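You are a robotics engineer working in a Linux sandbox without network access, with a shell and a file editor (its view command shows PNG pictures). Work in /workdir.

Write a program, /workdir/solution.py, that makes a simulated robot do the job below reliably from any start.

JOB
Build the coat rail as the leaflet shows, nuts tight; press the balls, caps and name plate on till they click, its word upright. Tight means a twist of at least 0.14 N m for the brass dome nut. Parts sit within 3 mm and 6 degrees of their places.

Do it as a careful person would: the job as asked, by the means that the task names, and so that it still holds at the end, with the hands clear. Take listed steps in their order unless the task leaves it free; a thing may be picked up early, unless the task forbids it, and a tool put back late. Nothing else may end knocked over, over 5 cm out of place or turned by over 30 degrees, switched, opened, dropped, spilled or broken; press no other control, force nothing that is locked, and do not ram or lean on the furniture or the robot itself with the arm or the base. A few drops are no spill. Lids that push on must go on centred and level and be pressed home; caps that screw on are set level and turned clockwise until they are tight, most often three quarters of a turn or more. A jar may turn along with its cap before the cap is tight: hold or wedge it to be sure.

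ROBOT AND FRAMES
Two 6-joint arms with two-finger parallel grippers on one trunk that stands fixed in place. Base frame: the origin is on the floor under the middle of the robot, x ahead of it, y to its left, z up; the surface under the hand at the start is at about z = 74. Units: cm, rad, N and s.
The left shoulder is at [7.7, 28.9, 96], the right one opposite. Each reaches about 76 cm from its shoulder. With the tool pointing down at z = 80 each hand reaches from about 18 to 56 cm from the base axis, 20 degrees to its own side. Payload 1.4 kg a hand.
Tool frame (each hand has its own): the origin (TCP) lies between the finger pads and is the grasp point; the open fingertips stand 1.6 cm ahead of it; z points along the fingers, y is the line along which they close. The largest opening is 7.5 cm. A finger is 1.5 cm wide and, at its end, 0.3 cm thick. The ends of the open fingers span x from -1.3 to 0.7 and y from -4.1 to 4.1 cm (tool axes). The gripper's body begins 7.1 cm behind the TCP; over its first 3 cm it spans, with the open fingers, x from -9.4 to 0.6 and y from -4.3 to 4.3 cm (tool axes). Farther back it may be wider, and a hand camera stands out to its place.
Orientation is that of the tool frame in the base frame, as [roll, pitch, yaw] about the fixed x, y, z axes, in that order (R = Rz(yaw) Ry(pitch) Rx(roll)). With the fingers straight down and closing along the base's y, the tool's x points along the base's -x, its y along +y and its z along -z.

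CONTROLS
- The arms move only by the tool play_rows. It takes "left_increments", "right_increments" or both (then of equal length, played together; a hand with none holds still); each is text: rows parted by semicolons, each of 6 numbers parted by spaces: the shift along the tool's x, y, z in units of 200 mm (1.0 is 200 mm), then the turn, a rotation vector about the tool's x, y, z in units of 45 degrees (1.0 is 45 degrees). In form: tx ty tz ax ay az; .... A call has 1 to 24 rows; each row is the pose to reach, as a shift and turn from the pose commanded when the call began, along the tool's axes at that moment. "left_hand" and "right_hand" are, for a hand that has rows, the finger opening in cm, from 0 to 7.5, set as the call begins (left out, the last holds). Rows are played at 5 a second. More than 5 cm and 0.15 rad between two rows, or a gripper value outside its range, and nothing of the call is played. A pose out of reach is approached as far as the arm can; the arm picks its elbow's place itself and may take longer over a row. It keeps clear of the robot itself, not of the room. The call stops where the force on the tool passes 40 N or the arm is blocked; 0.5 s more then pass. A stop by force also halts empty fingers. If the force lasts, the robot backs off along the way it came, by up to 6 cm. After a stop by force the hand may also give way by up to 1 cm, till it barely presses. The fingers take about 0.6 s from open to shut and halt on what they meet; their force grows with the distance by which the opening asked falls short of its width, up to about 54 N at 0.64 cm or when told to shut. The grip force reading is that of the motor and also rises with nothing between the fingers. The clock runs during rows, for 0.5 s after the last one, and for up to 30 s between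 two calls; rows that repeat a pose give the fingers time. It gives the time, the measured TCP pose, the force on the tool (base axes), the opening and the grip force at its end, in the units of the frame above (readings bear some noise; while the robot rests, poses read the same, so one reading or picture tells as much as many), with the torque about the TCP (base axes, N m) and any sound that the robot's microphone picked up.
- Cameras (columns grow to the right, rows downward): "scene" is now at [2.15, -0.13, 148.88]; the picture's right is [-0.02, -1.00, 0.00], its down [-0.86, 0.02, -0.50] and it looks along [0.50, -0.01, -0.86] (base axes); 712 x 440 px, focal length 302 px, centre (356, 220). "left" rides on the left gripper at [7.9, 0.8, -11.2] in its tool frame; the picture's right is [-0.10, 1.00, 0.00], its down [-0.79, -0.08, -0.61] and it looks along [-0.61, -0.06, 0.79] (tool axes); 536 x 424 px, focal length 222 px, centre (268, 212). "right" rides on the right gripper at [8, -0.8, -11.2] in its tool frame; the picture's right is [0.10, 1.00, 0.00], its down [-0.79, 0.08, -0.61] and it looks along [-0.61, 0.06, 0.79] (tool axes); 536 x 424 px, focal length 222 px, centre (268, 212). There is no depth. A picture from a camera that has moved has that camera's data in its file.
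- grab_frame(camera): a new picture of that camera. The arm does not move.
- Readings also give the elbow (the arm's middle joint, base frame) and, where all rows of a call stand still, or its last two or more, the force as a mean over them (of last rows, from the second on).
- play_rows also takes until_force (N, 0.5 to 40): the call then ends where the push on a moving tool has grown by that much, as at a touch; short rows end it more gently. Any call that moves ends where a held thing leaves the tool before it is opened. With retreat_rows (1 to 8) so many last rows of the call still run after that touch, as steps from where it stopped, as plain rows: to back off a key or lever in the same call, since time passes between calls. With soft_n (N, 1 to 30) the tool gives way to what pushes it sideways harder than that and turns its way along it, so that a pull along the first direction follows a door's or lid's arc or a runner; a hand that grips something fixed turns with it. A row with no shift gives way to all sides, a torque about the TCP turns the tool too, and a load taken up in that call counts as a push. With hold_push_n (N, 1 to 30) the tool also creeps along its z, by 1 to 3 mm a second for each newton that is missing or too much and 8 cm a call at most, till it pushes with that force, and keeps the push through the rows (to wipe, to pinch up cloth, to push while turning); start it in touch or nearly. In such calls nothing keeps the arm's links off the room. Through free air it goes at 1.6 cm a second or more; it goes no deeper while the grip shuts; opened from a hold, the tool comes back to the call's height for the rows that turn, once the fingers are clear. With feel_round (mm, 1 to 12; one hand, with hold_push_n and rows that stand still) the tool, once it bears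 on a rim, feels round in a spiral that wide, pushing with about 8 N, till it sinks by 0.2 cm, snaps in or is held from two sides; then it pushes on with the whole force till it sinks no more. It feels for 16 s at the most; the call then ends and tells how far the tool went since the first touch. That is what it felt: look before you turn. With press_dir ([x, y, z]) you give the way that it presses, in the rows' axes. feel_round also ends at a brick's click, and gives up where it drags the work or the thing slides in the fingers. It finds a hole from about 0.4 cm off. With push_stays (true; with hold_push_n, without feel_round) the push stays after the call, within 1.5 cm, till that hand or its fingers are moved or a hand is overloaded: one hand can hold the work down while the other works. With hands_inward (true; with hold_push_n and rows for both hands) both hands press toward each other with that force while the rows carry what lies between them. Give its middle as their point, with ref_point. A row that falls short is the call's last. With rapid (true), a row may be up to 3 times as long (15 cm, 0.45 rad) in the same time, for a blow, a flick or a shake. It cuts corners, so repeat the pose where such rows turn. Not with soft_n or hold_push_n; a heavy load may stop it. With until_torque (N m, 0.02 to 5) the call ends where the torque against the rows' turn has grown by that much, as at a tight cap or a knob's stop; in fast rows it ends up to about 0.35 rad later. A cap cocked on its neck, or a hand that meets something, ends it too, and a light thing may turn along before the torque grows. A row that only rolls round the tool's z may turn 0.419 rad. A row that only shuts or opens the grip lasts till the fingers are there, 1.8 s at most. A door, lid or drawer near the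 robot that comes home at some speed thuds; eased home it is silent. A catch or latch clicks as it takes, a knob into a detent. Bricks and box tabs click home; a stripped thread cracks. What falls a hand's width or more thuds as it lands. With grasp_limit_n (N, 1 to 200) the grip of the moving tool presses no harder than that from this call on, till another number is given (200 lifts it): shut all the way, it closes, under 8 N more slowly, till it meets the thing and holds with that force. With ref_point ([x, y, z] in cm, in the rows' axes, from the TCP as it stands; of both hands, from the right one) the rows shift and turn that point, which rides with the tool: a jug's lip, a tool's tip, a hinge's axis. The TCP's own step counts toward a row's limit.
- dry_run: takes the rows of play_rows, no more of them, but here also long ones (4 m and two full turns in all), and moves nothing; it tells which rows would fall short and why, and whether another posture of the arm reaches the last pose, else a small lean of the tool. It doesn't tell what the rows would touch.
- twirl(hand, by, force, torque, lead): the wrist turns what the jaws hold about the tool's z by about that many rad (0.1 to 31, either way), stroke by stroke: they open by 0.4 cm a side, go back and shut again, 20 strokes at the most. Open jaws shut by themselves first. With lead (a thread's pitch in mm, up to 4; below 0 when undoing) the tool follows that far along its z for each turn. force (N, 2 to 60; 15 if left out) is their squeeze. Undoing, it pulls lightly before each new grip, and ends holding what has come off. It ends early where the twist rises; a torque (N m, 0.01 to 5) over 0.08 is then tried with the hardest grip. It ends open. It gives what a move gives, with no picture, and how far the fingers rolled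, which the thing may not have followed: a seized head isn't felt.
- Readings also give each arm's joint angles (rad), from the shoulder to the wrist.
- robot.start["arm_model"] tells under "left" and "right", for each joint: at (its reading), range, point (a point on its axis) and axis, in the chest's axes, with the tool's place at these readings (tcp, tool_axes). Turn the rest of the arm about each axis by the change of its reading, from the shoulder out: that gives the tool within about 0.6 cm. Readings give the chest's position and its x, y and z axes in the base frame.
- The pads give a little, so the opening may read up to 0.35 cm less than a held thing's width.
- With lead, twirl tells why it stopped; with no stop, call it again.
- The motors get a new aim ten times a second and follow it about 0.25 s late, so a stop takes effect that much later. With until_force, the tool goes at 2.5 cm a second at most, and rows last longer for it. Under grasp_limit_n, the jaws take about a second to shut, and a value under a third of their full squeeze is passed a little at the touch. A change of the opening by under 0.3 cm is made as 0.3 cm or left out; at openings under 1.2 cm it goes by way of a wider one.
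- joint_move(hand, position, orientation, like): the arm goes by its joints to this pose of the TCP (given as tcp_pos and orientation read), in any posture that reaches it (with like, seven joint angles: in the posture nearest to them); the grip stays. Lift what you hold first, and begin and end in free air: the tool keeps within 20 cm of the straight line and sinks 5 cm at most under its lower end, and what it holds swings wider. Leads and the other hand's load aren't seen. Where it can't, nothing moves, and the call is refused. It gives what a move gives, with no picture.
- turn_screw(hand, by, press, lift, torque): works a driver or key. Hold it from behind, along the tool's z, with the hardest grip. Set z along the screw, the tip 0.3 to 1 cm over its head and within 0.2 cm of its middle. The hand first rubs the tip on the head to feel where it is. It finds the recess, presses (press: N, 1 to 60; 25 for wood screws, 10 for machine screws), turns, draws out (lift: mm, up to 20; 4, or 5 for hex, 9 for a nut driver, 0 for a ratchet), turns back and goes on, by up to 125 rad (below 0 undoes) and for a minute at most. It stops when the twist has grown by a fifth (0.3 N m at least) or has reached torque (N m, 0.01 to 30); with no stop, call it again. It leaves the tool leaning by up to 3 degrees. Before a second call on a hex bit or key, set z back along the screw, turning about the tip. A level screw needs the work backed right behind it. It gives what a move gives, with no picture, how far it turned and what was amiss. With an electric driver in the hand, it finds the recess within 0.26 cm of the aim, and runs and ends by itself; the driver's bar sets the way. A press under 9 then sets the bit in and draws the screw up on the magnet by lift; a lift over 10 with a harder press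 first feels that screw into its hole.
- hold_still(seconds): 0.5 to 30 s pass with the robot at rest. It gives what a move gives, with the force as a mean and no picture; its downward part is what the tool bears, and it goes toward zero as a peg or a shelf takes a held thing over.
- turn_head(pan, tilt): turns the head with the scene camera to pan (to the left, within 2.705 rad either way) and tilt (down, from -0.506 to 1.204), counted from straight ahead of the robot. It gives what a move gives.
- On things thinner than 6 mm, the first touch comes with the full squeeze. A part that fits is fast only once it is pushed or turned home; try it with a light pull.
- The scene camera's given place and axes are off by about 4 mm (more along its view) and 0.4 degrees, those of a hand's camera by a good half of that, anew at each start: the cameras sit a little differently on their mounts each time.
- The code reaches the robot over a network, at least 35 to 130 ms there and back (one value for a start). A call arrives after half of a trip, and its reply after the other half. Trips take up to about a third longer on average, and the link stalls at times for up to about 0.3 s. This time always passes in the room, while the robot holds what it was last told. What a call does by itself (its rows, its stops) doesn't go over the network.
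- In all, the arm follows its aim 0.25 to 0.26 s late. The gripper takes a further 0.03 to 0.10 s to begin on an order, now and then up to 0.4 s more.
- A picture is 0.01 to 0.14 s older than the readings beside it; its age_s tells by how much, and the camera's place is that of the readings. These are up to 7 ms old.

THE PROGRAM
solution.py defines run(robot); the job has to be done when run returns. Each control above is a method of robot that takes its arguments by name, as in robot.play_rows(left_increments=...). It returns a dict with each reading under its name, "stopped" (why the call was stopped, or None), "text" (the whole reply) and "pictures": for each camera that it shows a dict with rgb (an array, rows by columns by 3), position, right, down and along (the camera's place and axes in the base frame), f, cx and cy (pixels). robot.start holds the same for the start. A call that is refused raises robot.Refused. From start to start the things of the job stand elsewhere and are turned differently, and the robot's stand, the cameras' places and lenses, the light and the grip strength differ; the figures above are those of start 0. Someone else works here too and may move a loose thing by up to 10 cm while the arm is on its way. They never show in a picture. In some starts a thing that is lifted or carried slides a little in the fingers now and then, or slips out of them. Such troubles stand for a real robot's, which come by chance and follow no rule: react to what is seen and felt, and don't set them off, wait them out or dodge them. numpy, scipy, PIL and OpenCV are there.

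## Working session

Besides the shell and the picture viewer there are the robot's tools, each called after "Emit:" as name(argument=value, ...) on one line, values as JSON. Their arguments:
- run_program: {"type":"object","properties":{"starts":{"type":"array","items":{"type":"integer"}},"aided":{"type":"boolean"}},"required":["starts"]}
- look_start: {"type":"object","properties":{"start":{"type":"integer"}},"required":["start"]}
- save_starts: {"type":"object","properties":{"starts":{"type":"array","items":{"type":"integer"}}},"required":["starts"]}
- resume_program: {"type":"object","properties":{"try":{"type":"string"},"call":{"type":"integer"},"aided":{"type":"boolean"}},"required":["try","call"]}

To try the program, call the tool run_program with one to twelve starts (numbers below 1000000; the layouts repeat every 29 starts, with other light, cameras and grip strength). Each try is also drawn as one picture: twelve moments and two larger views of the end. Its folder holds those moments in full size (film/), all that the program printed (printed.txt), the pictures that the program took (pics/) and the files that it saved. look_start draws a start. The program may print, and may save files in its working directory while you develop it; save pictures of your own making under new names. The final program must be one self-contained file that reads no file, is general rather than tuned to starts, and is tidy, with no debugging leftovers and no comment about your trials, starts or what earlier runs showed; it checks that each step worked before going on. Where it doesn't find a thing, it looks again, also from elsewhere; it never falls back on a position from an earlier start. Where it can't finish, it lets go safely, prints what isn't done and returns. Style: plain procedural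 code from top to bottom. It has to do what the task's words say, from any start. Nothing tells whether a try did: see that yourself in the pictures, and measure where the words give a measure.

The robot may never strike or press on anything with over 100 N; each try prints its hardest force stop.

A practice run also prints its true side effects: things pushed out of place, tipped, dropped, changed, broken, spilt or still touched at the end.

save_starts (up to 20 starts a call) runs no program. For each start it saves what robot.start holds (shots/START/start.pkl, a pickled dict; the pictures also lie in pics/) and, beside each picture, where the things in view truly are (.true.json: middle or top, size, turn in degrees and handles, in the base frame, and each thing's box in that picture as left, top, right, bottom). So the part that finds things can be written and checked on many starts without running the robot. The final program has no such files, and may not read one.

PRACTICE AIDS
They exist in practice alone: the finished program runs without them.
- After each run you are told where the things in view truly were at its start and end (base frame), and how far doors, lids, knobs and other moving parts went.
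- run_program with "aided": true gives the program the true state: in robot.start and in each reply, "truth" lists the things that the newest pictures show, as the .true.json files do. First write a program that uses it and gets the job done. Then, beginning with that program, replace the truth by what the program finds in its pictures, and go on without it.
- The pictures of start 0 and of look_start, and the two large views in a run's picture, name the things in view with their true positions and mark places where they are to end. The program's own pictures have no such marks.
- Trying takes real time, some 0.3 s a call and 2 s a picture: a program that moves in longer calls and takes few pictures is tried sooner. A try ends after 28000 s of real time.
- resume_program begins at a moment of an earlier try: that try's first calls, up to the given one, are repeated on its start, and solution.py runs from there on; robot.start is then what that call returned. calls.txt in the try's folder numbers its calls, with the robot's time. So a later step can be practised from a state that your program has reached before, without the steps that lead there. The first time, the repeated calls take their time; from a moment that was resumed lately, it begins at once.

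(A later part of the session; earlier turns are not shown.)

```bash
cd /workdir; sed -n 1600,2100p solution.py
```

```text
    wide = np.where(steps > 2, ahead[:4].max(0) + 20 / np.maximum(steps, 1), np.inf)
    straddling = np.where(np.arange(36) == 0, 10 + cost / 4, np.inf)
    return np.where(wide < straddling, steps, 0), np.minimum(wide, straddling)


def seat_effort(hand, kind, seat, grips, boxes):
    """The costs of fitting a part, for each grip and each turn of the part."""
    tools = over(seat[2, 3], (seat @ TURNS[kind])[None] @ grips.pose[:, None])[0]
    cost = effort(hand, tools, grips.width[:, None], boxes, grips.final[:, None])
    return free_strokes(cost)[1] if kind == "nut" else cost


def put_effort(hand, places, grips, boxes, rough=False):
    """The tool poses and costs of putting a part on the table, and how far it is left to drop."""
    tools, drop = over(TABLE, places[..., None, :, :] @ grips.pose)
    possible = (drop < 0.33) & level_grip(tools, TABLE) if rough else (drop < 1) & level_grip(tools, TABLE - 1)
    return tools, effort(hand, tools, grips.width, boxes, possible, rough) + 3 * drop + 10 * ramp(drop, 0.33, 1), drop


def free_places(kind, axes, boxes):
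    """A part's poses with these axes at well spread spots on the table, and how crowded it lies there."""
    points = part_balls(kind, pose())
    spots = level_grid(pose([44, 0, TABLE]), 21, 66, 1).reshape(-1, 3)
    spots = spots[on_table(spots, 3.6) & (outness(spots) < 56)]
    room = clearance(pose(spots + 0.3 * UP), np.zeros((1, 4)), boxes[1:], 9)
    room = np.minimum(room, apply(inverse(W.table), spots)[:, 0] + TOP[0] - 1)
    liking, chosen = room - 0.03 * np.abs(spots[:, 1]) - 0.05 * spots[:, 0] + W.rng.random(len(room)) * W.whim, []
    # The spots that both hands reach are set closer together.
    for zone, count, spacing in ((np.abs(spots[:, 1]) < 15, 14, 4), (np.abs(spots[:, 1]) >= 15, 18, 9)):
        zone &= room > 2.2
        for _ in range(count):
            if zone.any():
                chosen.append(np.where(zone, liking, -np.inf).argmax())
                zone &= np.linalg.norm(spots - spots[chosen[-1]], axis=1) >= spacing
    places = resting(kind, axes, spots[chosen].reshape((-1,) + (1,) * (axes.ndim - 2) + (3,)))
    room = clearance(places, points, boxes[1:], 6)
    fits = (room > 1.1) & on_table(apply(places, points[:, :3]), 2.4).all(-1)
    return places, np.where(fits, ramp(room, 6, 1) + 1.5 * ramp(room, 2.2, 1.1), np.inf)


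def staging(part, to_seat, boxes):
    """Ways of putting a part down to take it anew, till it is in a grip that suits its seat.

    Returns the poses on the table, the cost from each on, and the cost from each hand and grip on."""
    kind, grips = part.kind, GRIPS[part.kind]
    overturned = part.pose[2, 2] < 0.4
    rests = np.array(RESTS[kind] if overturned else RESTS[kind][:1])
    leans = np.array([0, 0.22, -0.22] if overturned and kind not in ("plate", "hook") else [0])
    axes = rot(2, np.radians(np.arange(0, 360, 30))) @ rot(1, leans)[:, None] @ rests[:, None, None]
    places, crowding = free_places(kind, axes, boxes)
    # The axes are hand, spot, rest, lean, yaw and grip.
    put, drop = map(np.array, zip(*[put_effort(hand, places, grips, boxes, True)[1:] for hand in SIDE]))
    take = np.where(drop < 0.06, put + grips.cost, np.inf)[:, :, :, :1]
    to_put = np.full(to_seat.shape, np.inf)
    for _ in range(4):
        onward = np.where(rests[:, 2:, 2] > 0.9, np.minimum(to_seat, to_put)[:, None], to_put[:, None])
        rest_of_way = (take + onward[:, None, :, None, None]).min((0, 5))
        if kind in ROUND:
            standing = np.abs(rests[:, 2, 2]) > 0.9
            rest_of_way[:, standing] = rest_of_way[:, standing].min(-1, keepdims=True)
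        rest_of_way = rest_of_way + 2.5 + crowding + 3 * np.abs(leans)[:, None]
        to_put = (put + rest_of_way[..., None]).min((1, 2, 3, 4))
    return places.reshape(-1, 4, 4), rest_of_way.ravel(), to_put


def stands_level(part):
    """Whether a part is upright on something flat, and so fit to go straight to its seat."""
    middle = middle_of(part)
    return (part.pose[2, 2] > 0.993 and abs(part.pose[2, 3] - floor_under(part.kind, middle)) < 0.45
            and (part.kind == "plate" or not within(middle, W.rack, np.add(RACK, 0.8))))


def is_on(part, seat):
    """Whether a part lies on its seat, though maybe not yet fast."""
    off = inverse(seat) @ part.pose
    turned = abs(wrap(yaw_of(off) * len(TURNS[part.kind]))) / len(TURNS[part.kind])
    height = 0.45 if part.kind in ("plate", "hook") else 0.9
    return np.hypot(*off[:2, 3]) < 0.6 and abs(off[2, 3]) < height and off[2, 2] > 0.985 and turned < 0.15


def settled(part):
    """A part's pose, raised out of its floor if it was measured a little too low."""
    lowest = apply(part.pose, np.concatenate(SHAPES[part.kind]))[:, 2].min()
    return shifted(part.pose, np.clip(floor_under(part.kind, middle_of(part)) - lowest, 0, 0.3) * UP)


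def take_effort(part, hands, boxes):
    """The tool poses and costs of taking a part, for each hand, each turn of the part and each grip."""
    kind, grips, lying = part.kind, GRIPS[part.kind], settled(part)
    tools = (lying @ TURNS[kind])[:, None] @ grips.pose
    boxes = boxes + (boxes_of(SHAPES[kind], lying, 0.9) if kind == "hook" else [])
    cost = np.array([effort(hand, tools, grips.width, boxes, level_grip(tools, TABLE) & (hand in hands)) for hand in SIDE])
    return tools, cost + grips.cost + 4 * np.abs(tools[..., 2, 1])


def in_the_way(part):
    """The loose parts that lie on a part, or else those that keep the fingers from it."""
    others = [one for one in without(W.parts, part) if np.linalg.norm(middle_of(one) - middle_of(part)) < 25]
    if part.kind in ("plate", "name"):
        riders = [one for one in others if one.kind in ROUND and middle_of(one)[2] > middle_of(part)[2] + 0.2
                  and within(middle_of(one), part.pose, SHAPES[part.kind][0].max(0)[:2] + 0.85)]
        if riders:
            return riders
    now = take_effort(part, SIDE, obstacles(part))[1].min()
    if now < CRAMPED:
        return []
    tools, free = take_effort(part, SIDE, fixed_boxes())
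    _, turned, grip = np.unravel_index(free.argmin(), free.shape)
    return [one for one in others if free.min() + 4 < now and hand_room(
        tools[turned, grip][None], GRIPS[part.kind].width[grip] + 0.7, part_boxes([one]), (0.3, 1.2, 2.4))[0] < 0.12]


def strays(part, seat):
    """The other loose parts that have come to lie on the rail near a seat."""
    return [one for one in without(W.parts, part) if within(middle_of(one), W.rail, (5, 21))
            and np.linalg.norm((middle_of(one) - seat[:3, 3])[:2]) < 5 and grippable(one)]


def plan(part, seat, hands):
    """The best way to take a part with one of these hands; with no seat it is only to be put aside.

    The plan's places are None if the part can go straight to its seat."""
    kind, grips, boxes = part.kind, GRIPS[part.kind], obstacles(part)
    tools, take = take_effort(part, hands, boxes)
    take += W.rng.random(take.shape) * W.whim
    if not np.isfinite(take).any():
        return None
    to_seat, total = np.zeros((2, len(grips))), np.full(take.shape, np.inf)
    if seat is not None:
        to_seat = np.array([seat_effort(hand, kind, seat, grips, boxes).min(1) for hand in SIDE])
        total = take + to_seat[:, None] if stands_level(part) or is_on(part, seat) else total
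    places = onward = None
    if not total.min() < take.min() + to_seat.min() + 2.5:
        *ways, to_put = staging(part, to_seat, boxes)
        if (take + to_put[:, None]).min() < total.min():
            total, (places, onward) = take + to_put[:, None], ways
    if not np.isfinite(total.min()):
        return None
    hand, turned, grip = np.unravel_index(total.argmin(), total.shape)
    return SimpleNamespace(hand=list(SIDE)[hand], pose=part.pose @ TURNS[kind][turned], grip=grips[grip:grip + 1].copy(),
                           opening=opening_for(tools[turned, grip], grips.width[grip], boxes),
                           places=places, onward=onward, cost=total.min())


# ----------------------------------------- sweeping in what cannot be gripped

def grippable(part):
    """Whether a hand can get at a part, once its loose neighbours are out of the way."""
    poses = [part.pose] + ([tilted(part.kind, middle_of(part), UP)] if part.kind in ROUND else [])
    return any(take_effort(SimpleNamespace(kind=part.kind, pose=t), SIDE, fixed_boxes())[1].min() < CRAMPED + 4
               for t in poses)


def sweeps(part, boxes):
    """Straight shifts that bring a part nearer to open table within easy reach, round what is in the way; the best first."""
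    size = 1.1 if part.kind in ROUND else 2.2
    grid = level_grid(pose(middle_of(part) * [1, 1, 0] + (TABLE + 0.3) * UP), 40, 40, 1)
    room = clearance(pose(grid), np.zeros((1, 4)), boxes[1:], 8) - size
    toll = 2 * ramp(room, 2, 0) + 8 * ramp(room, 0.2, -0.6) + 4 * ramp(outness(grid), 67, 74)
    toll += 99 * ~on_table(grid, size + 1)
    way = np.where((room > 3) & (outness(grid) < 58) & on_table(grid, 6), 0, 1e4)
    for _ in range(80):
        way = np.minimum(way, ndimage.grey_erosion(way, structure=-np.hypot(*np.mgrid[-1:2, -1:2])) + toll)
    shifts = (rot(2, np.radians(np.arange(0, 360, 15))) @ [1, 0, 0] * np.array([2, 4, 6, 8])[:, None, None]).reshape(-1, 3)
    gain = way[40, 40] - ndimage.map_coordinates(way, 40 + shifts[:, :2].T, order=1) - 0.5 * np.linalg.norm(shifts, axis=1)
    along = shifted(part.pose, shifts[:, None] * np.linspace(0, 1, 9)[:, None])
    free = clearance(along, part_balls(part.kind, pose()), boxes[1:])
    gain[free.min(1) < min(free[0, 0], 0) - 0.1] = 0
    gain[outness(middle_of(part) + shifts) > max(outness(middle_of(part)), 69)] = 0
    gain *= 1 + W.whim * W.rng.random(len(gain))
    return shifts[np.argsort(-gain)[:(gain > 0).sum()]]


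def sweep_pose(hand, part, shift, boxes, by_top):
    """The pose from which the shut fingers best push a part, or draw it by its top; None if there is none."""
    points, ahead, n = apply(settled(part), np.concatenate(SHAPES[part.kind])), unit(shift), 800
    middle, low, top = points.mean(0), points[:, 2].min(), points[:, 2].max()
    outward = np.arctan2(*(middle - arm_base(hand))[1::-1])
    axes = pointing(outward + W.rng.uniform(-0.5, 0.5, n), W.rng.uniform(0, 1.3, n)) @ rot(2, W.rng.uniform(-1.9, 1.9, n))
    if by_top:
        tips = TIPS @ np.swapaxes(axes, 1, 2)
        t = pose(middle * [1, 1, 0] + (top - 0.2) * UP - tips[np.arange(n), tips[..., 2].argmin(1)], axes)
        cost = axes[:, 2, 2]
    else:
        t, height = pose(middle, axes) @ pose(-PAD), W.rng.uniform(0.25, np.clip(top - low - 0.5, 0.25, 1.5), n)
        t = shifted(t, np.outer(low + height - tip_height(t), UP))
        tries = shifted(t[:, None], np.outer(np.arange(-6.4, 2.5, 0.3), ahead))
        room = clearance(tries, hand_balls(0), part_boxes([part]), 0.5)
        t = tries[np.arange(n), (room < 0.3).argmax(1) - 1]
        cost = np.where((room[:, 0] > 0.3) & (room.min(1) < 0), 0.6 * height - np.abs(axes[..., 1] @ ahead), np.inf)
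    paths = shifted(t[:, None], np.r_[[2 * UP], np.outer(np.linspace(0, 1, 5), shift + 0.5 * ahead)])
    reach = reach_room(hand, paths).min(1)
    cost += np.where(reach > 0.02, ramp(reach, 0.3, 0), np.inf)
    possible = np.argsort(cost)[:np.isfinite(cost).sum()]
    return next((t[i] for i in possible if hand_room(paths[i], 0, boxes, (0.4,)).min() > 0.3), None)


def best_sweep(part):
    """The hand, its first pose, the shift and the downward push that bring a part in best; None if nothing does."""
    boxes = obstacles(part)
    shifts = sweeps(part, boxes)[:30]
    for push in (0, 6) if part.kind in ("plate", "name") else (0,):
        for shift in shifts:
            for hand in sorted(SIDE, key=lambda one: one != nearest_hand(middle_of(part))):
                start = sweep_pose(hand, part, shift, boxes, push > 0)
                if start is not None:
                    return hand, start, shift, push
    return None


# ------------------------------------------------- taking and putting down

def nearest_hand(point):
    return min(SIDE, key=lambda hand: np.linalg.norm(point - arm_base(hand)))


def measure_neighbours(views, part):
    """Measures the small parts near one, and notes those that the head has missed."""
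    view = max(views, key=lambda one: unit(one.pose[:3, 3] - middle_of(part))[2])
    taken = 1 - paint(view, [lathe([(6, -1), (6, 1)])], pose(middle_of(part)))
    if material(part) not in ("red", "green", "blue"):
        taken |= paint(view, SHAPES[part.kind], part.pose, 2)
    known = [one for one in without(W.parts, part) if np.linalg.norm(middle_of(one) - middle_of(part)) < 8]
    for one in known:
        if one.kind in ROUND:
            t, quality = locate(views, one)
            one.pose = t if np.median(quality) > 0.2 else one.pose
        taken |= paint(view, SHAPES[one.kind], one.pose, 2) * (material(one) not in ("red", "green", "blue"))
    for kind in ("nut", "ball"):
        for one in find_all(view, kind, None, taken)[:2]:
            one.pose, quality = locate(views, one)
            apart = [np.linalg.norm(middle_of(one) - middle_of(old)) for old in W.parts if old.kind in ROUND]
            if np.median(quality) > 0.3 and min(apart, default=9) > 1.3:
                W.parts.append(one)


def examine(part, hand):
    """Measures a part and its near neighbours with a hand's camera."""
    views = look_round(hand, middle_of(part), 3)
    t, quality = locate(views, part)
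    if np.median(quality) < {"name": 0.42, "plate": 0.15, "hook": 0.15}.get(part.kind, 0.23):
        raise Trouble("a %s is not where it was seen" % part.kind)
    part.pose, part.hand = t, hand
    measure_neighbours(views, part)


def proves_real(part, hand):
    """Examines what was seen from afar, with this hand if that is near enough.  If it is no part, it counts as a mirage."""
    far = np.linalg.norm((middle_of(part) - arm_base(hand))[:2]) > 58
    try:
        examine(part, nearest_hand(middle_of(part)) if far else hand)
        return True
    except Trouble:
        W.parts = without(W.parts, part)
        W.mirages.append(part)
        return False


def confirm(view, kind, colour, seat, spot):
    """Examines what a picture shows of a kind about a spot, till one proves to be such a part.  Returns that."""
    for _ in range(4):
        found = [part for part in find_parts(view) if (part.kind, part.colour) == (kind, colour)
                 and (spot is None or (part.score > 0.45 and np.linalg.norm(middle_of(part) - spot) < 20))]
        if not found:
            break
        part = min(found, key=lambda one: 80 * ramp(one.score, 0.6, 0.4)
                   + np.linalg.norm(middle_of(one) - seat) * (1 + 3 * W.whim * W.rng.random()))
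        W.parts = [one for one in W.parts if one.kind != kind or np.linalg.norm(middle_of(one) - middle_of(part)) > 1]
        W.parts.append(part)
        if proves_real(part, nearest_hand(seat)):
            return part
    return None


def find_loose(kind, colour, seat):
    """Finds and measures a loose part: from the head, or else from above the table, first where one was lost."""
    view = look_from_head()
    W.parts = find_parts(view)
    part = confirm(view, kind, colour, seat, None)
    spots = level_grid(W.table @ pose([-13, -4, 0]), 20, 63, 18).reshape(-1, 3)
    for spot in sorted(spots, key=lambda one: np.linalg.norm(one - W.lost)):
        if part is None:
            try:
                view = look_round(nearest_hand(spot), spot + 2 * UP, 1, True)[0]
            except Trouble:
                continue
            part = confirm(view, kind, colour, seat, spot)
    if part is None:
        W.mirages = []
        raise Trouble("no loose %s is to be seen" % kind)
    return part


def as_seen(view, models, t):
    """A known pose as one more picture shows it: the first joint's backlash shifts it sideways."""
    across = rot(2, view.q[0])
    t, quality = fit([view], models, t, [0.04, 0.15, 0.04, 1e-4, 1e-4, 0.003], (5, 3, 2.5), across, 0)
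    return t, quality[0]


def holds():
    """Whether the part that was taken is still between the fingers."""
    return W.held is not None and gap(W.held.hand) > W.held.gap - 0.3


def look_at_held():
    """Takes a picture and measures how the held part sits in the fingers."""
    part = W.held
    view = prepare(grab(part.hand))
    across = rot(2, yaw_of(view.tool @ pose(axes=rot(2, np.pi / 2))) + np.pi / 2)
    spread = [0.06, 0.04, 0.2, 0.01, 0.015 if part.kind in ROUND else 0.04, 1e-4 if part.kind in ROUND else 0.015]
    t, quality = fit([view], outline(part), view.tool @ part.taken, spread, (7, 4, 2.5), across, 0)
    if not holds() or (quality[0] < 0.12 and part.kind not in ROUND):
        raise Trouble("the %s has slipped" % part.kind)
    part.in_hand = inverse(view.tool) @ t
    view.free &= 1 - paint(view, SHAPES[part.kind], t, 3)
    return view


def lift(hand, by, opening=None):
    """Moves a hand straight up, as far as it reaches."""
    path = line(aimed(hand), shifted(aimed(hand), by * UP), 0.9)
    path = path[np.cumprod(joint_room(hand, motors_for(hand, path)) > 0) > 0]
    return len(path) > 0 and play(hand, path, opening, free=False)


def let_go(hand):
    """Opens the fingers and lifts them off the held part, which stays where it is."""
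    part, W.held = W.held, None
    part.pose = tool(hand) @ part.in_hand
    opening = opening_for(tool(hand), part.grip.width[0], obstacles())
    W.parts.append(part)
    play(hand, line(aimed(hand), tool(hand), 0.4), free=False)
    play(hand, [aimed(hand)], opening, free=False)
    lift(hand, 3)


def grasp(part, way):
    """Closes the fingers on a part."""
    hand, grip, width = way.hand, way.grip.pose[0], way.grip.width[0]
    travel(hand, shifted(way.pose @ grip, 2.3 * UP), way.opening)
    t, quality = as_seen(prepare(grab(hand)), outline(part), way.pose)
    if quality < 0.05:
        raise Trouble("a %s has moved" % part.kind)
    target = t @ grip
    before = force(hand)
    if not play(hand, line(aimed(hand), shifted(target, 0.3 * UP), 0.7)) or force(hand)[2] > max(before[2], 0) + 9:
        raise Trouble("the fingers met something")
    play(hand, [target])
    settle(hand, target, 0.1, PAD, 3)
    play(hand, [aimed(hand)] * 2, 0, free=False)
    if not -0.6 < gap(hand) - width < 0.3:
        play(hand, [aimed(hand)], max(way.opening, gap(hand) + 0.5), free=False)
        raise Trouble("the fingers missed a %s" % part.kind)
    # The fingers draw the part to the middle between them.
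    held = inverse(t) @ tool(hand)
    part.taken = part.in_hand = inverse(held @ pose([0, (inverse(held) @ grip)[1, 3], 0]))
    part.hand, part.gap, part.grip = hand, gap(hand), way.grip
    W.held, W.parts = part, without(W.parts, part)


def is_fast():
    """Whether the held part resists a light pull; if not, it is left a little higher."""
    hand = W.held.hand
    start = tool(hand)
    play(hand, [start], free=False)
    for _ in range(2):
        lift(hand, 0.8)
        if force(hand)[2] < -4.5:
            play(hand, [start], free=False)
            return True
    return False


def lift_off():
    """Lifts the held part, unless it hangs on the rail, which lies loose in its jig."""
    hand = W.held.hand
    if within(tool(hand)[:3, 3], W.rail, JIG) and (W.snapped or is_fast()):
        let_go(hand)
        raise Trouble("a %s is stuck on the rail" % W.parts[-1].kind)
    lift(hand, 3)


def take_up():
    """Lifts the held part and looks how it hangs."""
    lift_off()
    look_at_held()
    W.held.grip.pose = inverse(W.held.in_hand)


def height_over(place):
    return (tool(W.held.hand) @ W.held.in_hand)[2, 3] - place[2, 3]


def lower(place, least, push):
    """Lowers the held part step by step till it meets this force, or is sent to that height over a place.

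    Returns its height there, freed of what the arm gives under the force."""
    hand = W.held.hand
    start, free = aimed(hand), [force(hand)[2]]
    for down in np.arange(0.2, height_over(place) - least + 0.1, 0.2):
        if force(hand)[2] > np.clip(np.median(free), 0, 1) + push:
            break
        free.append(force(hand)[2])
        play(hand, [shifted(start, -down * UP)], free=False)
    return height_over(place) + 0.025 * max(force(hand)[2] - 5, 0)


def put_down(places, onward):
    """Puts the held part on the table in the best of these poses; if it hangs askew, the table may have to right it."""
    part, hand, grips = W.held, W.held.hand, W.held.grip.repeat(2)
    grips.pose[1] = inverse(part.taken)
    tools, cost, _ = put_effort(hand, places, grips, obstacles())
    cost += onward[:, None] + [0, 3]
    if not np.isfinite(cost.min()):
        raise Trouble("there is no room to put a %s down" % part.kind)
    best, grip = np.unravel_index(cost.argmin(), cost.shape)
    target = tools[best, grip]
    travel(hand, shifted(target, 2 * UP))
    play(hand, line(aimed(hand), shifted(target, 0.4 * UP), 0.7))
    lower(target @ part.in_hand, -0.4, 4)
    if not holds():
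        raise Trouble("the %s has slipped" % part.kind)
    let_go(hand)
    part.pose = places[best]


def sweep(part, hand, start, shift, push):
    """Shifts a part on the table with the shut fingers."""
    travel(hand, shifted(start, 2 * UP), 0)
    play(hand, line(aimed(hand), start, 0.6), free=not push)
    play(hand, [pushing(hand, start, -push * UP)], free=False)
    play(hand, line(aimed(hand), shifted(aimed(hand), shift + 0.5 * unit(shift)), 0.4), free=False, until_force=20)
    part.pose = shifted(part.pose, shift)
    lift(hand, 3 + push / 4)


def fetch(part):
    """Sweeps a part in till it can be gripped.  Returns it as it then lies."""
    for _ in range(12):
        way = None if grippable(part) else best_sweep(part)
        if way is None:
            break
        sweep(part, *way)
        W.lost = middle_of(part)
        part = find_loose(part.kind, part.colour, W.lost)
    return part


def relay(part, way):
    """Takes a part and puts it down as a plan has it."""
    grasp(part, way)
    take_up()
    put_down(way.places, way.onward)


def plan_or_askew(part, seat, hands):
    """A plan for a part; a round one that lies too awkwardly is taken as if it stood, to be put aside."""
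    way = plan(part, seat, hands)
    if way is None and part.kind in ROUND:
        part.pose = tilted(part.kind, middle_of(part), UP)
        way = plan(part, None, hands)
    return way


def approach(part, seat):
    """A plan for taking a part, made after the hand that is to take it has measured it."""
    way = plan_or_askew(part, seat, SIDE)
    if way is not None and way.hand != part.hand:
        examine(part, way.hand)
        way = plan_or_askew(part, seat, [way.hand])
    if way is None:
        raise Trouble("a %s cannot be gripped" % part.kind)
    return way


def make_ready(part, seat):
    """Frees a part, and puts it down and takes it anew till it can go straight to its seat.  Returns that last plan."""
    for _ in range(9):
        blockers = strays(part, seat) or in_the_way(part)
        moved = blockers[W.rng.integers(len(blockers))] if blockers else part
        if blockers and not proves_real(moved, part.hand):
            continue
        way = approach(moved, None if blockers else seat)
        if way.places is None:
            return way
        relay(moved, way)
        way = plan(part, seat, SIDE)
        examine(part, way.hand if way else part.hand)
    raise Trouble("a %s cannot be turned upright" % part.kind)


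# ---------------------------------------------------------------- the seats

# Where on its station each kind of part sits (x, z), how far it goes down over its stud,
# pin or clip, and the height below which it is surely over them.
SEATS = {"plate": (0.5, 0, 1.5, 0.45), "hook": (STUD_X, 0.4, 1.1, 0.27), "nut": (STUD_X, 0.83, 0.67, 0.67),
         "ball": (0, 0, 0.75, 0.4), "cap": (SCREW_X, 0, 0.5, 0.17), "name": (SCREW_X, 0, 0.4, 0.16)}


def fitted(kind, index):
```

```bash
cd /workdir; sed -n 2100,2439p solution.py
```

```text
def fitted(kind, index):
    return next((part for part in W.fitted if (part.kind, part.index) == (kind, index)), None)


def on_rail(kind, index):
    """A seat's pose in the rail's frame."""
    if kind == "ball":
        return fitted("hook", index).on_rail @ pose(HOOK_TIP)
    return pose([SEATS[kind][0], {"cap": SCREWS, "name": [0]}.get(kind, STATIONS)[index], SEATS[kind][1]])


def landmarks(y, span):
    """The bare steel and the plates, nuts and caps near a place along the rail."""
    steel = []
    for piece in STEEL:
        at, level = piece.mean(0), 0
        for part in W.fitted:
            if part.kind != "ball" and abs(part.on_rail[1, 3] - at[1]) < 1:
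                level = max(level, {"plate": 0.4, "hook": 0.83}.get(part.kind, 9))
        if abs(at[1] - y) < span and piece[:, 2].max() > level + 0.2:
            steel.append(np.c_[piece[:, :2], np.maximum(piece[:, 2], level), piece[:, 2] > level])
    parts = [(material(part), [apply(on_rail(part.kind, part.index), SHAPES[part.kind][0])]) for part in W.fitted
             if part.kind in ("plate", "nut", "cap") and abs(part.on_rail[1, 3] - y) < span]
    return parts + ([("steel", steel)] if steel else [])


def look_at_rail(hand, local):
    """Pictures of a place on the rail, freed of the first joint's backlash, and the rail's pose in them."""
    for _ in range(3):
        views = look_round(hand, apply(W.rail @ local, 0.7 * UP), 3)
        t, quality = fit(views, landmarks(local[1, 3], 13), W.rail, [0.25, 0.25, 0.15, 0.002, 0.002, 0.003], (7, 4, 3, 2.5))
        if np.median(quality) > 0.1:
            for view in views:
                view.pose = pose(arm_base(hand), rot(2, view.swivel)) @ shifted(view.pose, -arm_base(hand))
            return views, t
    raise Trouble("the rail cannot be made out")


def find_seat(hand, kind, index):
    """Measures a seat.  Returns what marks it, the pose of that, and the seat's pose on it."""
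    local = on_rail(kind, index)
    views, frame = look_at_rail(hand, local)
    if kind != "ball":
        return landmarks(local[1, 3], 13), frame, local
    neck = [("hook", SHAPES["hook"][1:])]
    frame = frame @ fitted("hook", index).on_rail
    frame = fit(views, neck, frame, [0.1, 0.1, 0.1, 0.01, 0.01, 0.03], (4, 2.5), slack=5e-4)[0]
    end = [("hook", [np.c_[piece, piece[:, 2] > low]]) for piece, low in ((SHAPES["hook"][-1], 5.5), (HOOK_PIN, 6.1))]
    tip = fit(views, end, frame, [0.06, 0.06, 0.06, 1e-4, 1e-4, 1e-4], (3, 2.5), slack=5e-4)[0]
    return neck, frame, inverse(frame) @ pose(apply(tip, HOOK_TIP))


def hover(index, models, frame, local):
    """Brings the held part down to just over its seat by sight.  Returns the seat as the hand sees it."""
    part, hand, kind = W.held, W.held.hand, W.held.kind
    cost = seat_effort(hand, kind, shifted(W.rail @ on_rail(kind, index), 0.2 * UP), part.grip, obstacles())[0]
    if not np.isfinite(cost.min()):
        raise Trouble("the %s is not held fit for its seat" % kind)
    local = local @ TURNS[kind][cost.argmin()]
    ends = {"plate": [(-1.2, 0), (1.2, 0)], "hook": [(-2.4, 0), (0, 0)], "name": [(0, -1.2), (0, 1.2)]}
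    points = np.pad(ends.get(kind, [(0, 0)]), ((0, 0), (0, 1)))
    seat, least = frame @ local, SEATS[kind][2] + 0.35
    above = shifted(seat, (least + 1.5) * UP) @ inverse(part.in_hand)
    travel(hand, true_pose(hand, raised(hand, above, 2.2)))
    play(hand, line(aimed(hand), above, 0.6))
    for tries, rise in enumerate([1, 0.6, 0.3, 0] + [0.8, 0.5, 0.25, 0] * 2):
        play(hand, [shifted(seat, (least + rise) * UP) @ inverse(part.in_hand)])
        seat = as_seen(look_at_held(), models, frame)[0] @ local
        miss = apply(tool(hand) @ part.in_hand, points) - apply(seat, points)
        if rise == 0 and np.linalg.norm(miss[:, :2], axis=1).max() < 0.08 + 0.01 * tries:
            break
    return seat


def about(t, centre, angles):
    """A pose turned clockwise about an upright axis."""
    return pose(centre, rot(2, -np.asarray(angles))) @ shifted(t, -centre)


def work_down(seat):
    """Lowers the held part; where it bears too early, taps round with it till it sinks on.

    Returns whether it got down over its stud, pin or clip."""
    hand, kind = W.held.hand, W.held.kind
    start, inward = aimed(hand), np.arctan2(*(arm_base(hand) - seat[:3, 3])[1::-1])
    heights, bias = [], np.zeros(3)
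    for tap in range(16):
        if tap:
            wanted = rot(2, inward + 2.4 * (tap - 1)) @ [0.11 * np.sqrt(tap), 0, 0]
            twist = 0 if kind in ROUND else 0.035 * np.sin(1.7 * (tap - 1))
            touch = shifted(about(start, seat[:3, 3], twist), wanted + bias + (aimed(hand) - start)[2, 3] * UP)
            play(hand, [shifted(aimed(hand), 0.9 * UP), *shifted(touch, np.outer([0.9, 0.45], UP))], free=False)
            bias += 0.5 * (wanted - (tool(hand) @ W.held.in_hand - seat)[:3, 3]) * [1, 1, 0]
        heights.append(lower(seat, -0.6, 4))
        if not holds():
            raise Trouble("the %s has slipped" % kind)
        if not W.snapped and np.linalg.norm((tool(hand) @ W.held.in_hand - seat)[:2, 3]) > 0.8 and heights[-1] < 0.6:
            return False
        if W.snapped or heights[-1] < SEATS[kind][3] or (kind == "cap" and heights[-1] < np.median(heights[:-1] or 0) - 0.2):
            return True
    return False


def catch_clip(seat):
    """Sets the name plate down tilted, draws it till a corner of its hollow catches the clip, and lays it flat.

    Returns whether it sank over the clip."""
    hand, grip = W.held.hand, inverse(W.held.in_hand)
    corners = np.array([(-1, 1, 0), (1, 1, 0), (-1, -1, 0), (1, -1, 0)])
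    tilted_over = seat @ pose(0.35 * corners + 0.8 * UP, turn(corners[:, [1, 0, 2]] * [-0.04, 0.12, 0])) @ grip
    cost = effort(hand, shifted(tilted_over, -0.4 * UP), W.held.grip.width, obstacles())
    for i in np.argsort(cost)[:max((cost < cost.min() + 4).sum(), 1)]:
        inward = -seat[:3, :3] @ corners[i]
        play(hand, [shifted(aimed(hand), 0.9 * UP), shifted(tilted_over[i], 0.3 * UP), tilted_over[i]])
        play(hand, [tilted_over[i]])
        height, start = lower(seat, -0.3, 2.5), tool(hand)
        shares = np.minimum(np.arange(8) / 6, 1)
        play(hand, [pushing(hand, shifted(start, 0.45 * k * inward), 3.3 * k * inward - UP) for k in shares], free=False)
        flat = pose((tool(hand) @ W.held.in_hand)[:3, 3] - 0.2 * UP, seat[:3, :3]) @ grip
        play(hand, [pushing(hand, t, 2.2 * inward - 4 * UP) for t in line(tool(hand), flat, 1, 0.04)], free=False)
        play(hand, [pushing(hand, pose(tool(hand)[:3, 3], flat[:3, :3]), -4 * UP)], free=False)
        if not holds():
            raise Trouble("the name has slipped")
        if W.snapped or height_over(seat) < height - 0.11:
            return True
    return False


def press_on(seat):
    """Presses a ball, a cap or the name plate home, ever harder.  Returns whether it snapped in."""
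    hand = W.held.hand
    if not (catch_clip if W.held.kind == "name" else work_down)(seat):
        return False
    # The wrist gives way across this line, and is led that way to keep the push upright.
    start, stiff = aimed(hand), unit(tool(hand)[:3, :3] @ (HAND + WRIST * UP))
    for _ in range(22):
        if W.snapped or force(hand)[2] > 32 or np.linalg.norm(force(hand)) > 37 or height_over(seat) < -1.2:
            break
        aside = force(hand) * [1, 1, 0]
        if not play(hand, [shifted(aimed(hand), (aside - (aside @ stiff) * stiff) / 20 - 0.25 * UP)], free=False):
            break
    pressed = force(hand)[2] > 12
    if not W.snapped:
        play(hand, line(aimed(hand), start, 0.7), free=False)
    if W.snapped or not pressed:
        return W.snapped
    let_go(hand)
    raise Trouble("a %s does not snap in" % W.parts[-1].kind)


# How far to either side fingers that straddle a hook can turn.
STRADDLE = 0.115


def turned_from(start, hand):
    """How far a hand is turned clockwise from a pose."""
    return (1 - turn_of(tool(hand)[:3, :3] @ start[:3, :3].T)[2]) % (2 * np.pi) - 1


def screw_on(seat):
    """Starts a nut on its stud and turns it down, stroke by stroke.  Returns whether it got tight."""
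    part, hand = W.held, W.held.hand
    turns = pose(seat[:3, 3] + 0.2 * UP, W.rail[:3, :3]) @ TURNS["nut"]
    steps, cost = free_strokes(effort(hand, turns @ inverse(part.in_hand), part.grip.width, obstacles()))
    first = cost.argmin()
    span, ahead = (np.radians(10 * steps[first]), 0) if steps[first] else (2 * STRADDLE, STRADDLE)
    lower(seat, -0.1, 5)
    begun = wrap(yaw_of(turns[first]) + ahead - np.arctan2(-tool(hand)[0, 1], tool(hand)[1, 1]))
    centre = (tool(hand) @ part.in_hand)[:3, 3]
    start, turned, stops = about(tool(hand), centre, -begun), 0, 0
    if begun < 0.3:
        play(hand, [about(aimed(hand), centre, -begun)], free=False)
        begun = 0
    angles = np.linspace(0, max(span - begun, 0), int(span / 0.13) + 2)
    play(hand, about(aimed(hand), centre, angles), free=False, until_torque=0.3)
    if not is_fast():
        return False
    angles = np.linspace(0, span, int(span / 0.26) + 2)
    while turned < 80:
        stroke = about(shifted(start, -min(turned / 63, 0.55) * UP), centre, angles)
        back = stroke[angles < turned_from(start, hand) - 0.05][::-1]
        play(hand, np.r_[[aimed(hand)], back, stroke[:1]], 3.1, free=False, rapid=True)
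        opened = turned_from(start, hand)
        if force(hand)[2] < 5:
            # The hand creeps off over many strokes, and is drawn back while it is free.
            W.aim[hand] = shifted(W.aim[hand], 0.3 * (read_pose(hand) - W.aim[hand])[:3, 3])
        if stops:
            play(hand, stroke[:1], 0, free=False)
            slowly = np.arange(0, min(0.65 * span, 0.9), min(0.1 * span, 0.06))
            free = play(hand, about(stroke[0], centre, slowly[1:]), free=False, until_torque=0.2)
        else:
            free = play(hand, np.r_[stroke[[0, 0]], stroke], 0, free=False, rapid=True, until_torque=0.14)
        gained = turned_from(start, hand) - opened
        turned += max(gained, 0.1)
        if not holds():
            raise Trouble("a nut has come off")
        stops = 0 if free else stops + 1
        if stops >= (3 if turned > 30 else 8) and gained < 0.2:
            return True
    let_go(hand)
    raise Trouble("a nut does not get tight")


def on_seat(kind, index):
    """The part that is seen to lie on a seat, or None."""
    local = on_rail(kind, index)
    part = SimpleNamespace(kind=kind, colour=PLATES[index] if kind == "plate" else None, index=index, pose=W.rail @ local,
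                           hand=nearest_hand(apply(W.rail, local[:3, 3])))
    for _ in range(3 if W.fast or W.snapped else 1):
        views, frame = look_at_rail(part.hand, local)
        spread = [0.3, 0.3, 0.3, 0.03, 0.03, 1e-4 if kind in ROUND else 0.05]
        part.pose, quality = fit(views, outline(part), frame @ local @ pose(0.2 * UP), spread, (9, 6, 4, 2.5), slack=5e-4)
        part.off = inverse(frame @ local) @ part.pose
        if np.median(quality) > 0.2:
            part.on_rail = local @ part.off
            return part
    W.fast = W.snapped = False
    return None


def is_home(part):
    """Whether a part that lies on its seat is fast and in its place."""
    in_place = np.abs(part.off[:3, 3]).max() < 0.3 and np.linalg.norm(turn_of(part.off[:3, :3])) < 0.15
    return W.snapped if part.kind in ("ball", "cap", "name") else in_place and (W.fast or part.kind != "nut")


# ------------------------------------------------------------------ the job

FITTING = {"plate": work_down, "hook": work_down, "nut": screw_on, "ball": press_on, "cap": press_on, "name": press_on}
# The leaflet's steps, in their order.
STEPS = [(kind, index) for kind in FITTING for index in range({"cap": 2, "name": 1}.get(kind, 4))]
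# What has to be on a station before a kind of part goes on.
NEEDS = {"hook": "plate", "nut": "hook", "ball": "nut"}


def put_aside():
    """Puts the held part on the table, upright if that can be."""
    rests = rot(2, np.radians(np.arange(0, 360, 15)))[:, None] @ np.array(RESTS[W.held.kind])
    places, crowding = free_places(W.held.kind, rests, obstacles())
    lift_off()
    put_down(places.reshape(-1, 4, 4), (crowding - places[..., 2, 2]).ravel())


def release(hand):
    """Sets whatever a hand still holds down right below it, and lifts the hand."""
    if W.held and gap(hand) > 0.3:
        lower(pose(TABLE * UP), -2, 4)
        if holds():
            return let_go(hand)
        play(hand, [tool(hand)], max(gap(hand) + 0.8, 2), free=False)
    lift(hand, 3)


def recover():
    """Frees the working hand after a mishap."""
    if W.working:
        W.lost = tool(W.working)[:3, 3]
        with suppress(*W.mishaps):
            if holds():
                return put_aside()
        with suppress(*W.mishaps):
            release(W.working)
    W.held = None


def gather():
    """Brings in the parts that lie behind the rail, while the hands can still pass over it."""
    for seen in [part for part in W.parts if within(middle_of(part), W.rail @ pose([25, 0, 0]), (20, 22))]:
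        try:
            part = confirm(look_from_head(), seen.kind, seen.colour, middle_of(seen), middle_of(seen))
            if part is not None:
                part = fetch(part)
                relay(part, approach(part, None))
        except W.mishaps:
            recover()


def fit_part(kind, index, part):
    """Fits a part to its seat: the one that already lies there, or else a loose one."""
    seat = W.rail @ on_rail(kind, index)
    if part is None:
        part = fetch(find_loose(kind, PLATES[index] if kind == "plate" else None, seat[:3, 3]))
    else:
        seen = find_parts(look_from_head())
        W.parts = [one for one in seen if np.linalg.norm(middle_of(one) - middle_of(part)) > 2] + [part]
        if not is_on(part, seat):
            examine(part, part.hand)
    lies_on = is_on(part, seat)
    way = approach(part, seat) if lies_on else make_ready(part, seat)
    marks = find_seat(way.hand, kind, index)
    grasp(part, way)
    W.fast = lies_on and FITTING[kind](shifted(way.pose, (seat - way.pose)[2, 3] * UP))
    for _ in range(3):
        if not W.fast:
            take_up()
            seat = hover(index, *marks)
            W.fast = FITTING[kind](seat)
    if not W.fast:
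        raise Trouble("a %s does not go on" % kind)
    let_go(part.hand)


def do_step(kind, index):
    """Tries a step, each time in a somewhat different way, till its part is fast and seen in its place."""
    W.fast, W.snapped, W.mirages, W.lost = False, False, [], W.rail[:3, 3]
    for attempt in range(14 if W.reply["clock"] < 7000 else 4):
        W.whim = min(0.4 * attempt, 2)
        try:
            part = on_seat(kind, index) if attempt else None
            if part is None or not is_home(part):
                fit_part(kind, index, part)
                part = on_seat(kind, index)
            if part is None or not is_home(part):
                raise Trouble("the %s does not sit in its place" % kind)
            part.pose = W.rail @ part.on_rail
            W.fitted.append(part)
            return
        except W.mishaps as trouble:
            reason = str(trouble)
            recover()
    print("Gave up on %s %d: %s" % (kind, index + 1, reason))


def run(robot):
    begin(robot)
    try:
        calibrate()
        gather()
        for kind, index in STEPS:
            if kind not in NEEDS or fitted(NEEDS[kind], index):
                do_step(kind, index)
    except W.mishaps as trouble:
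        print("Stopped:", trouble)
    for _ in range(3):
        try:
            park()
        except W.mishaps:
            recover()
    undone = ["%s %d" % (kind, index + 1) for kind, index in STEPS if not fitted(kind, index)]
    print("Not done: " + ", ".join(undone) if undone else "The coat rail is built.")
```

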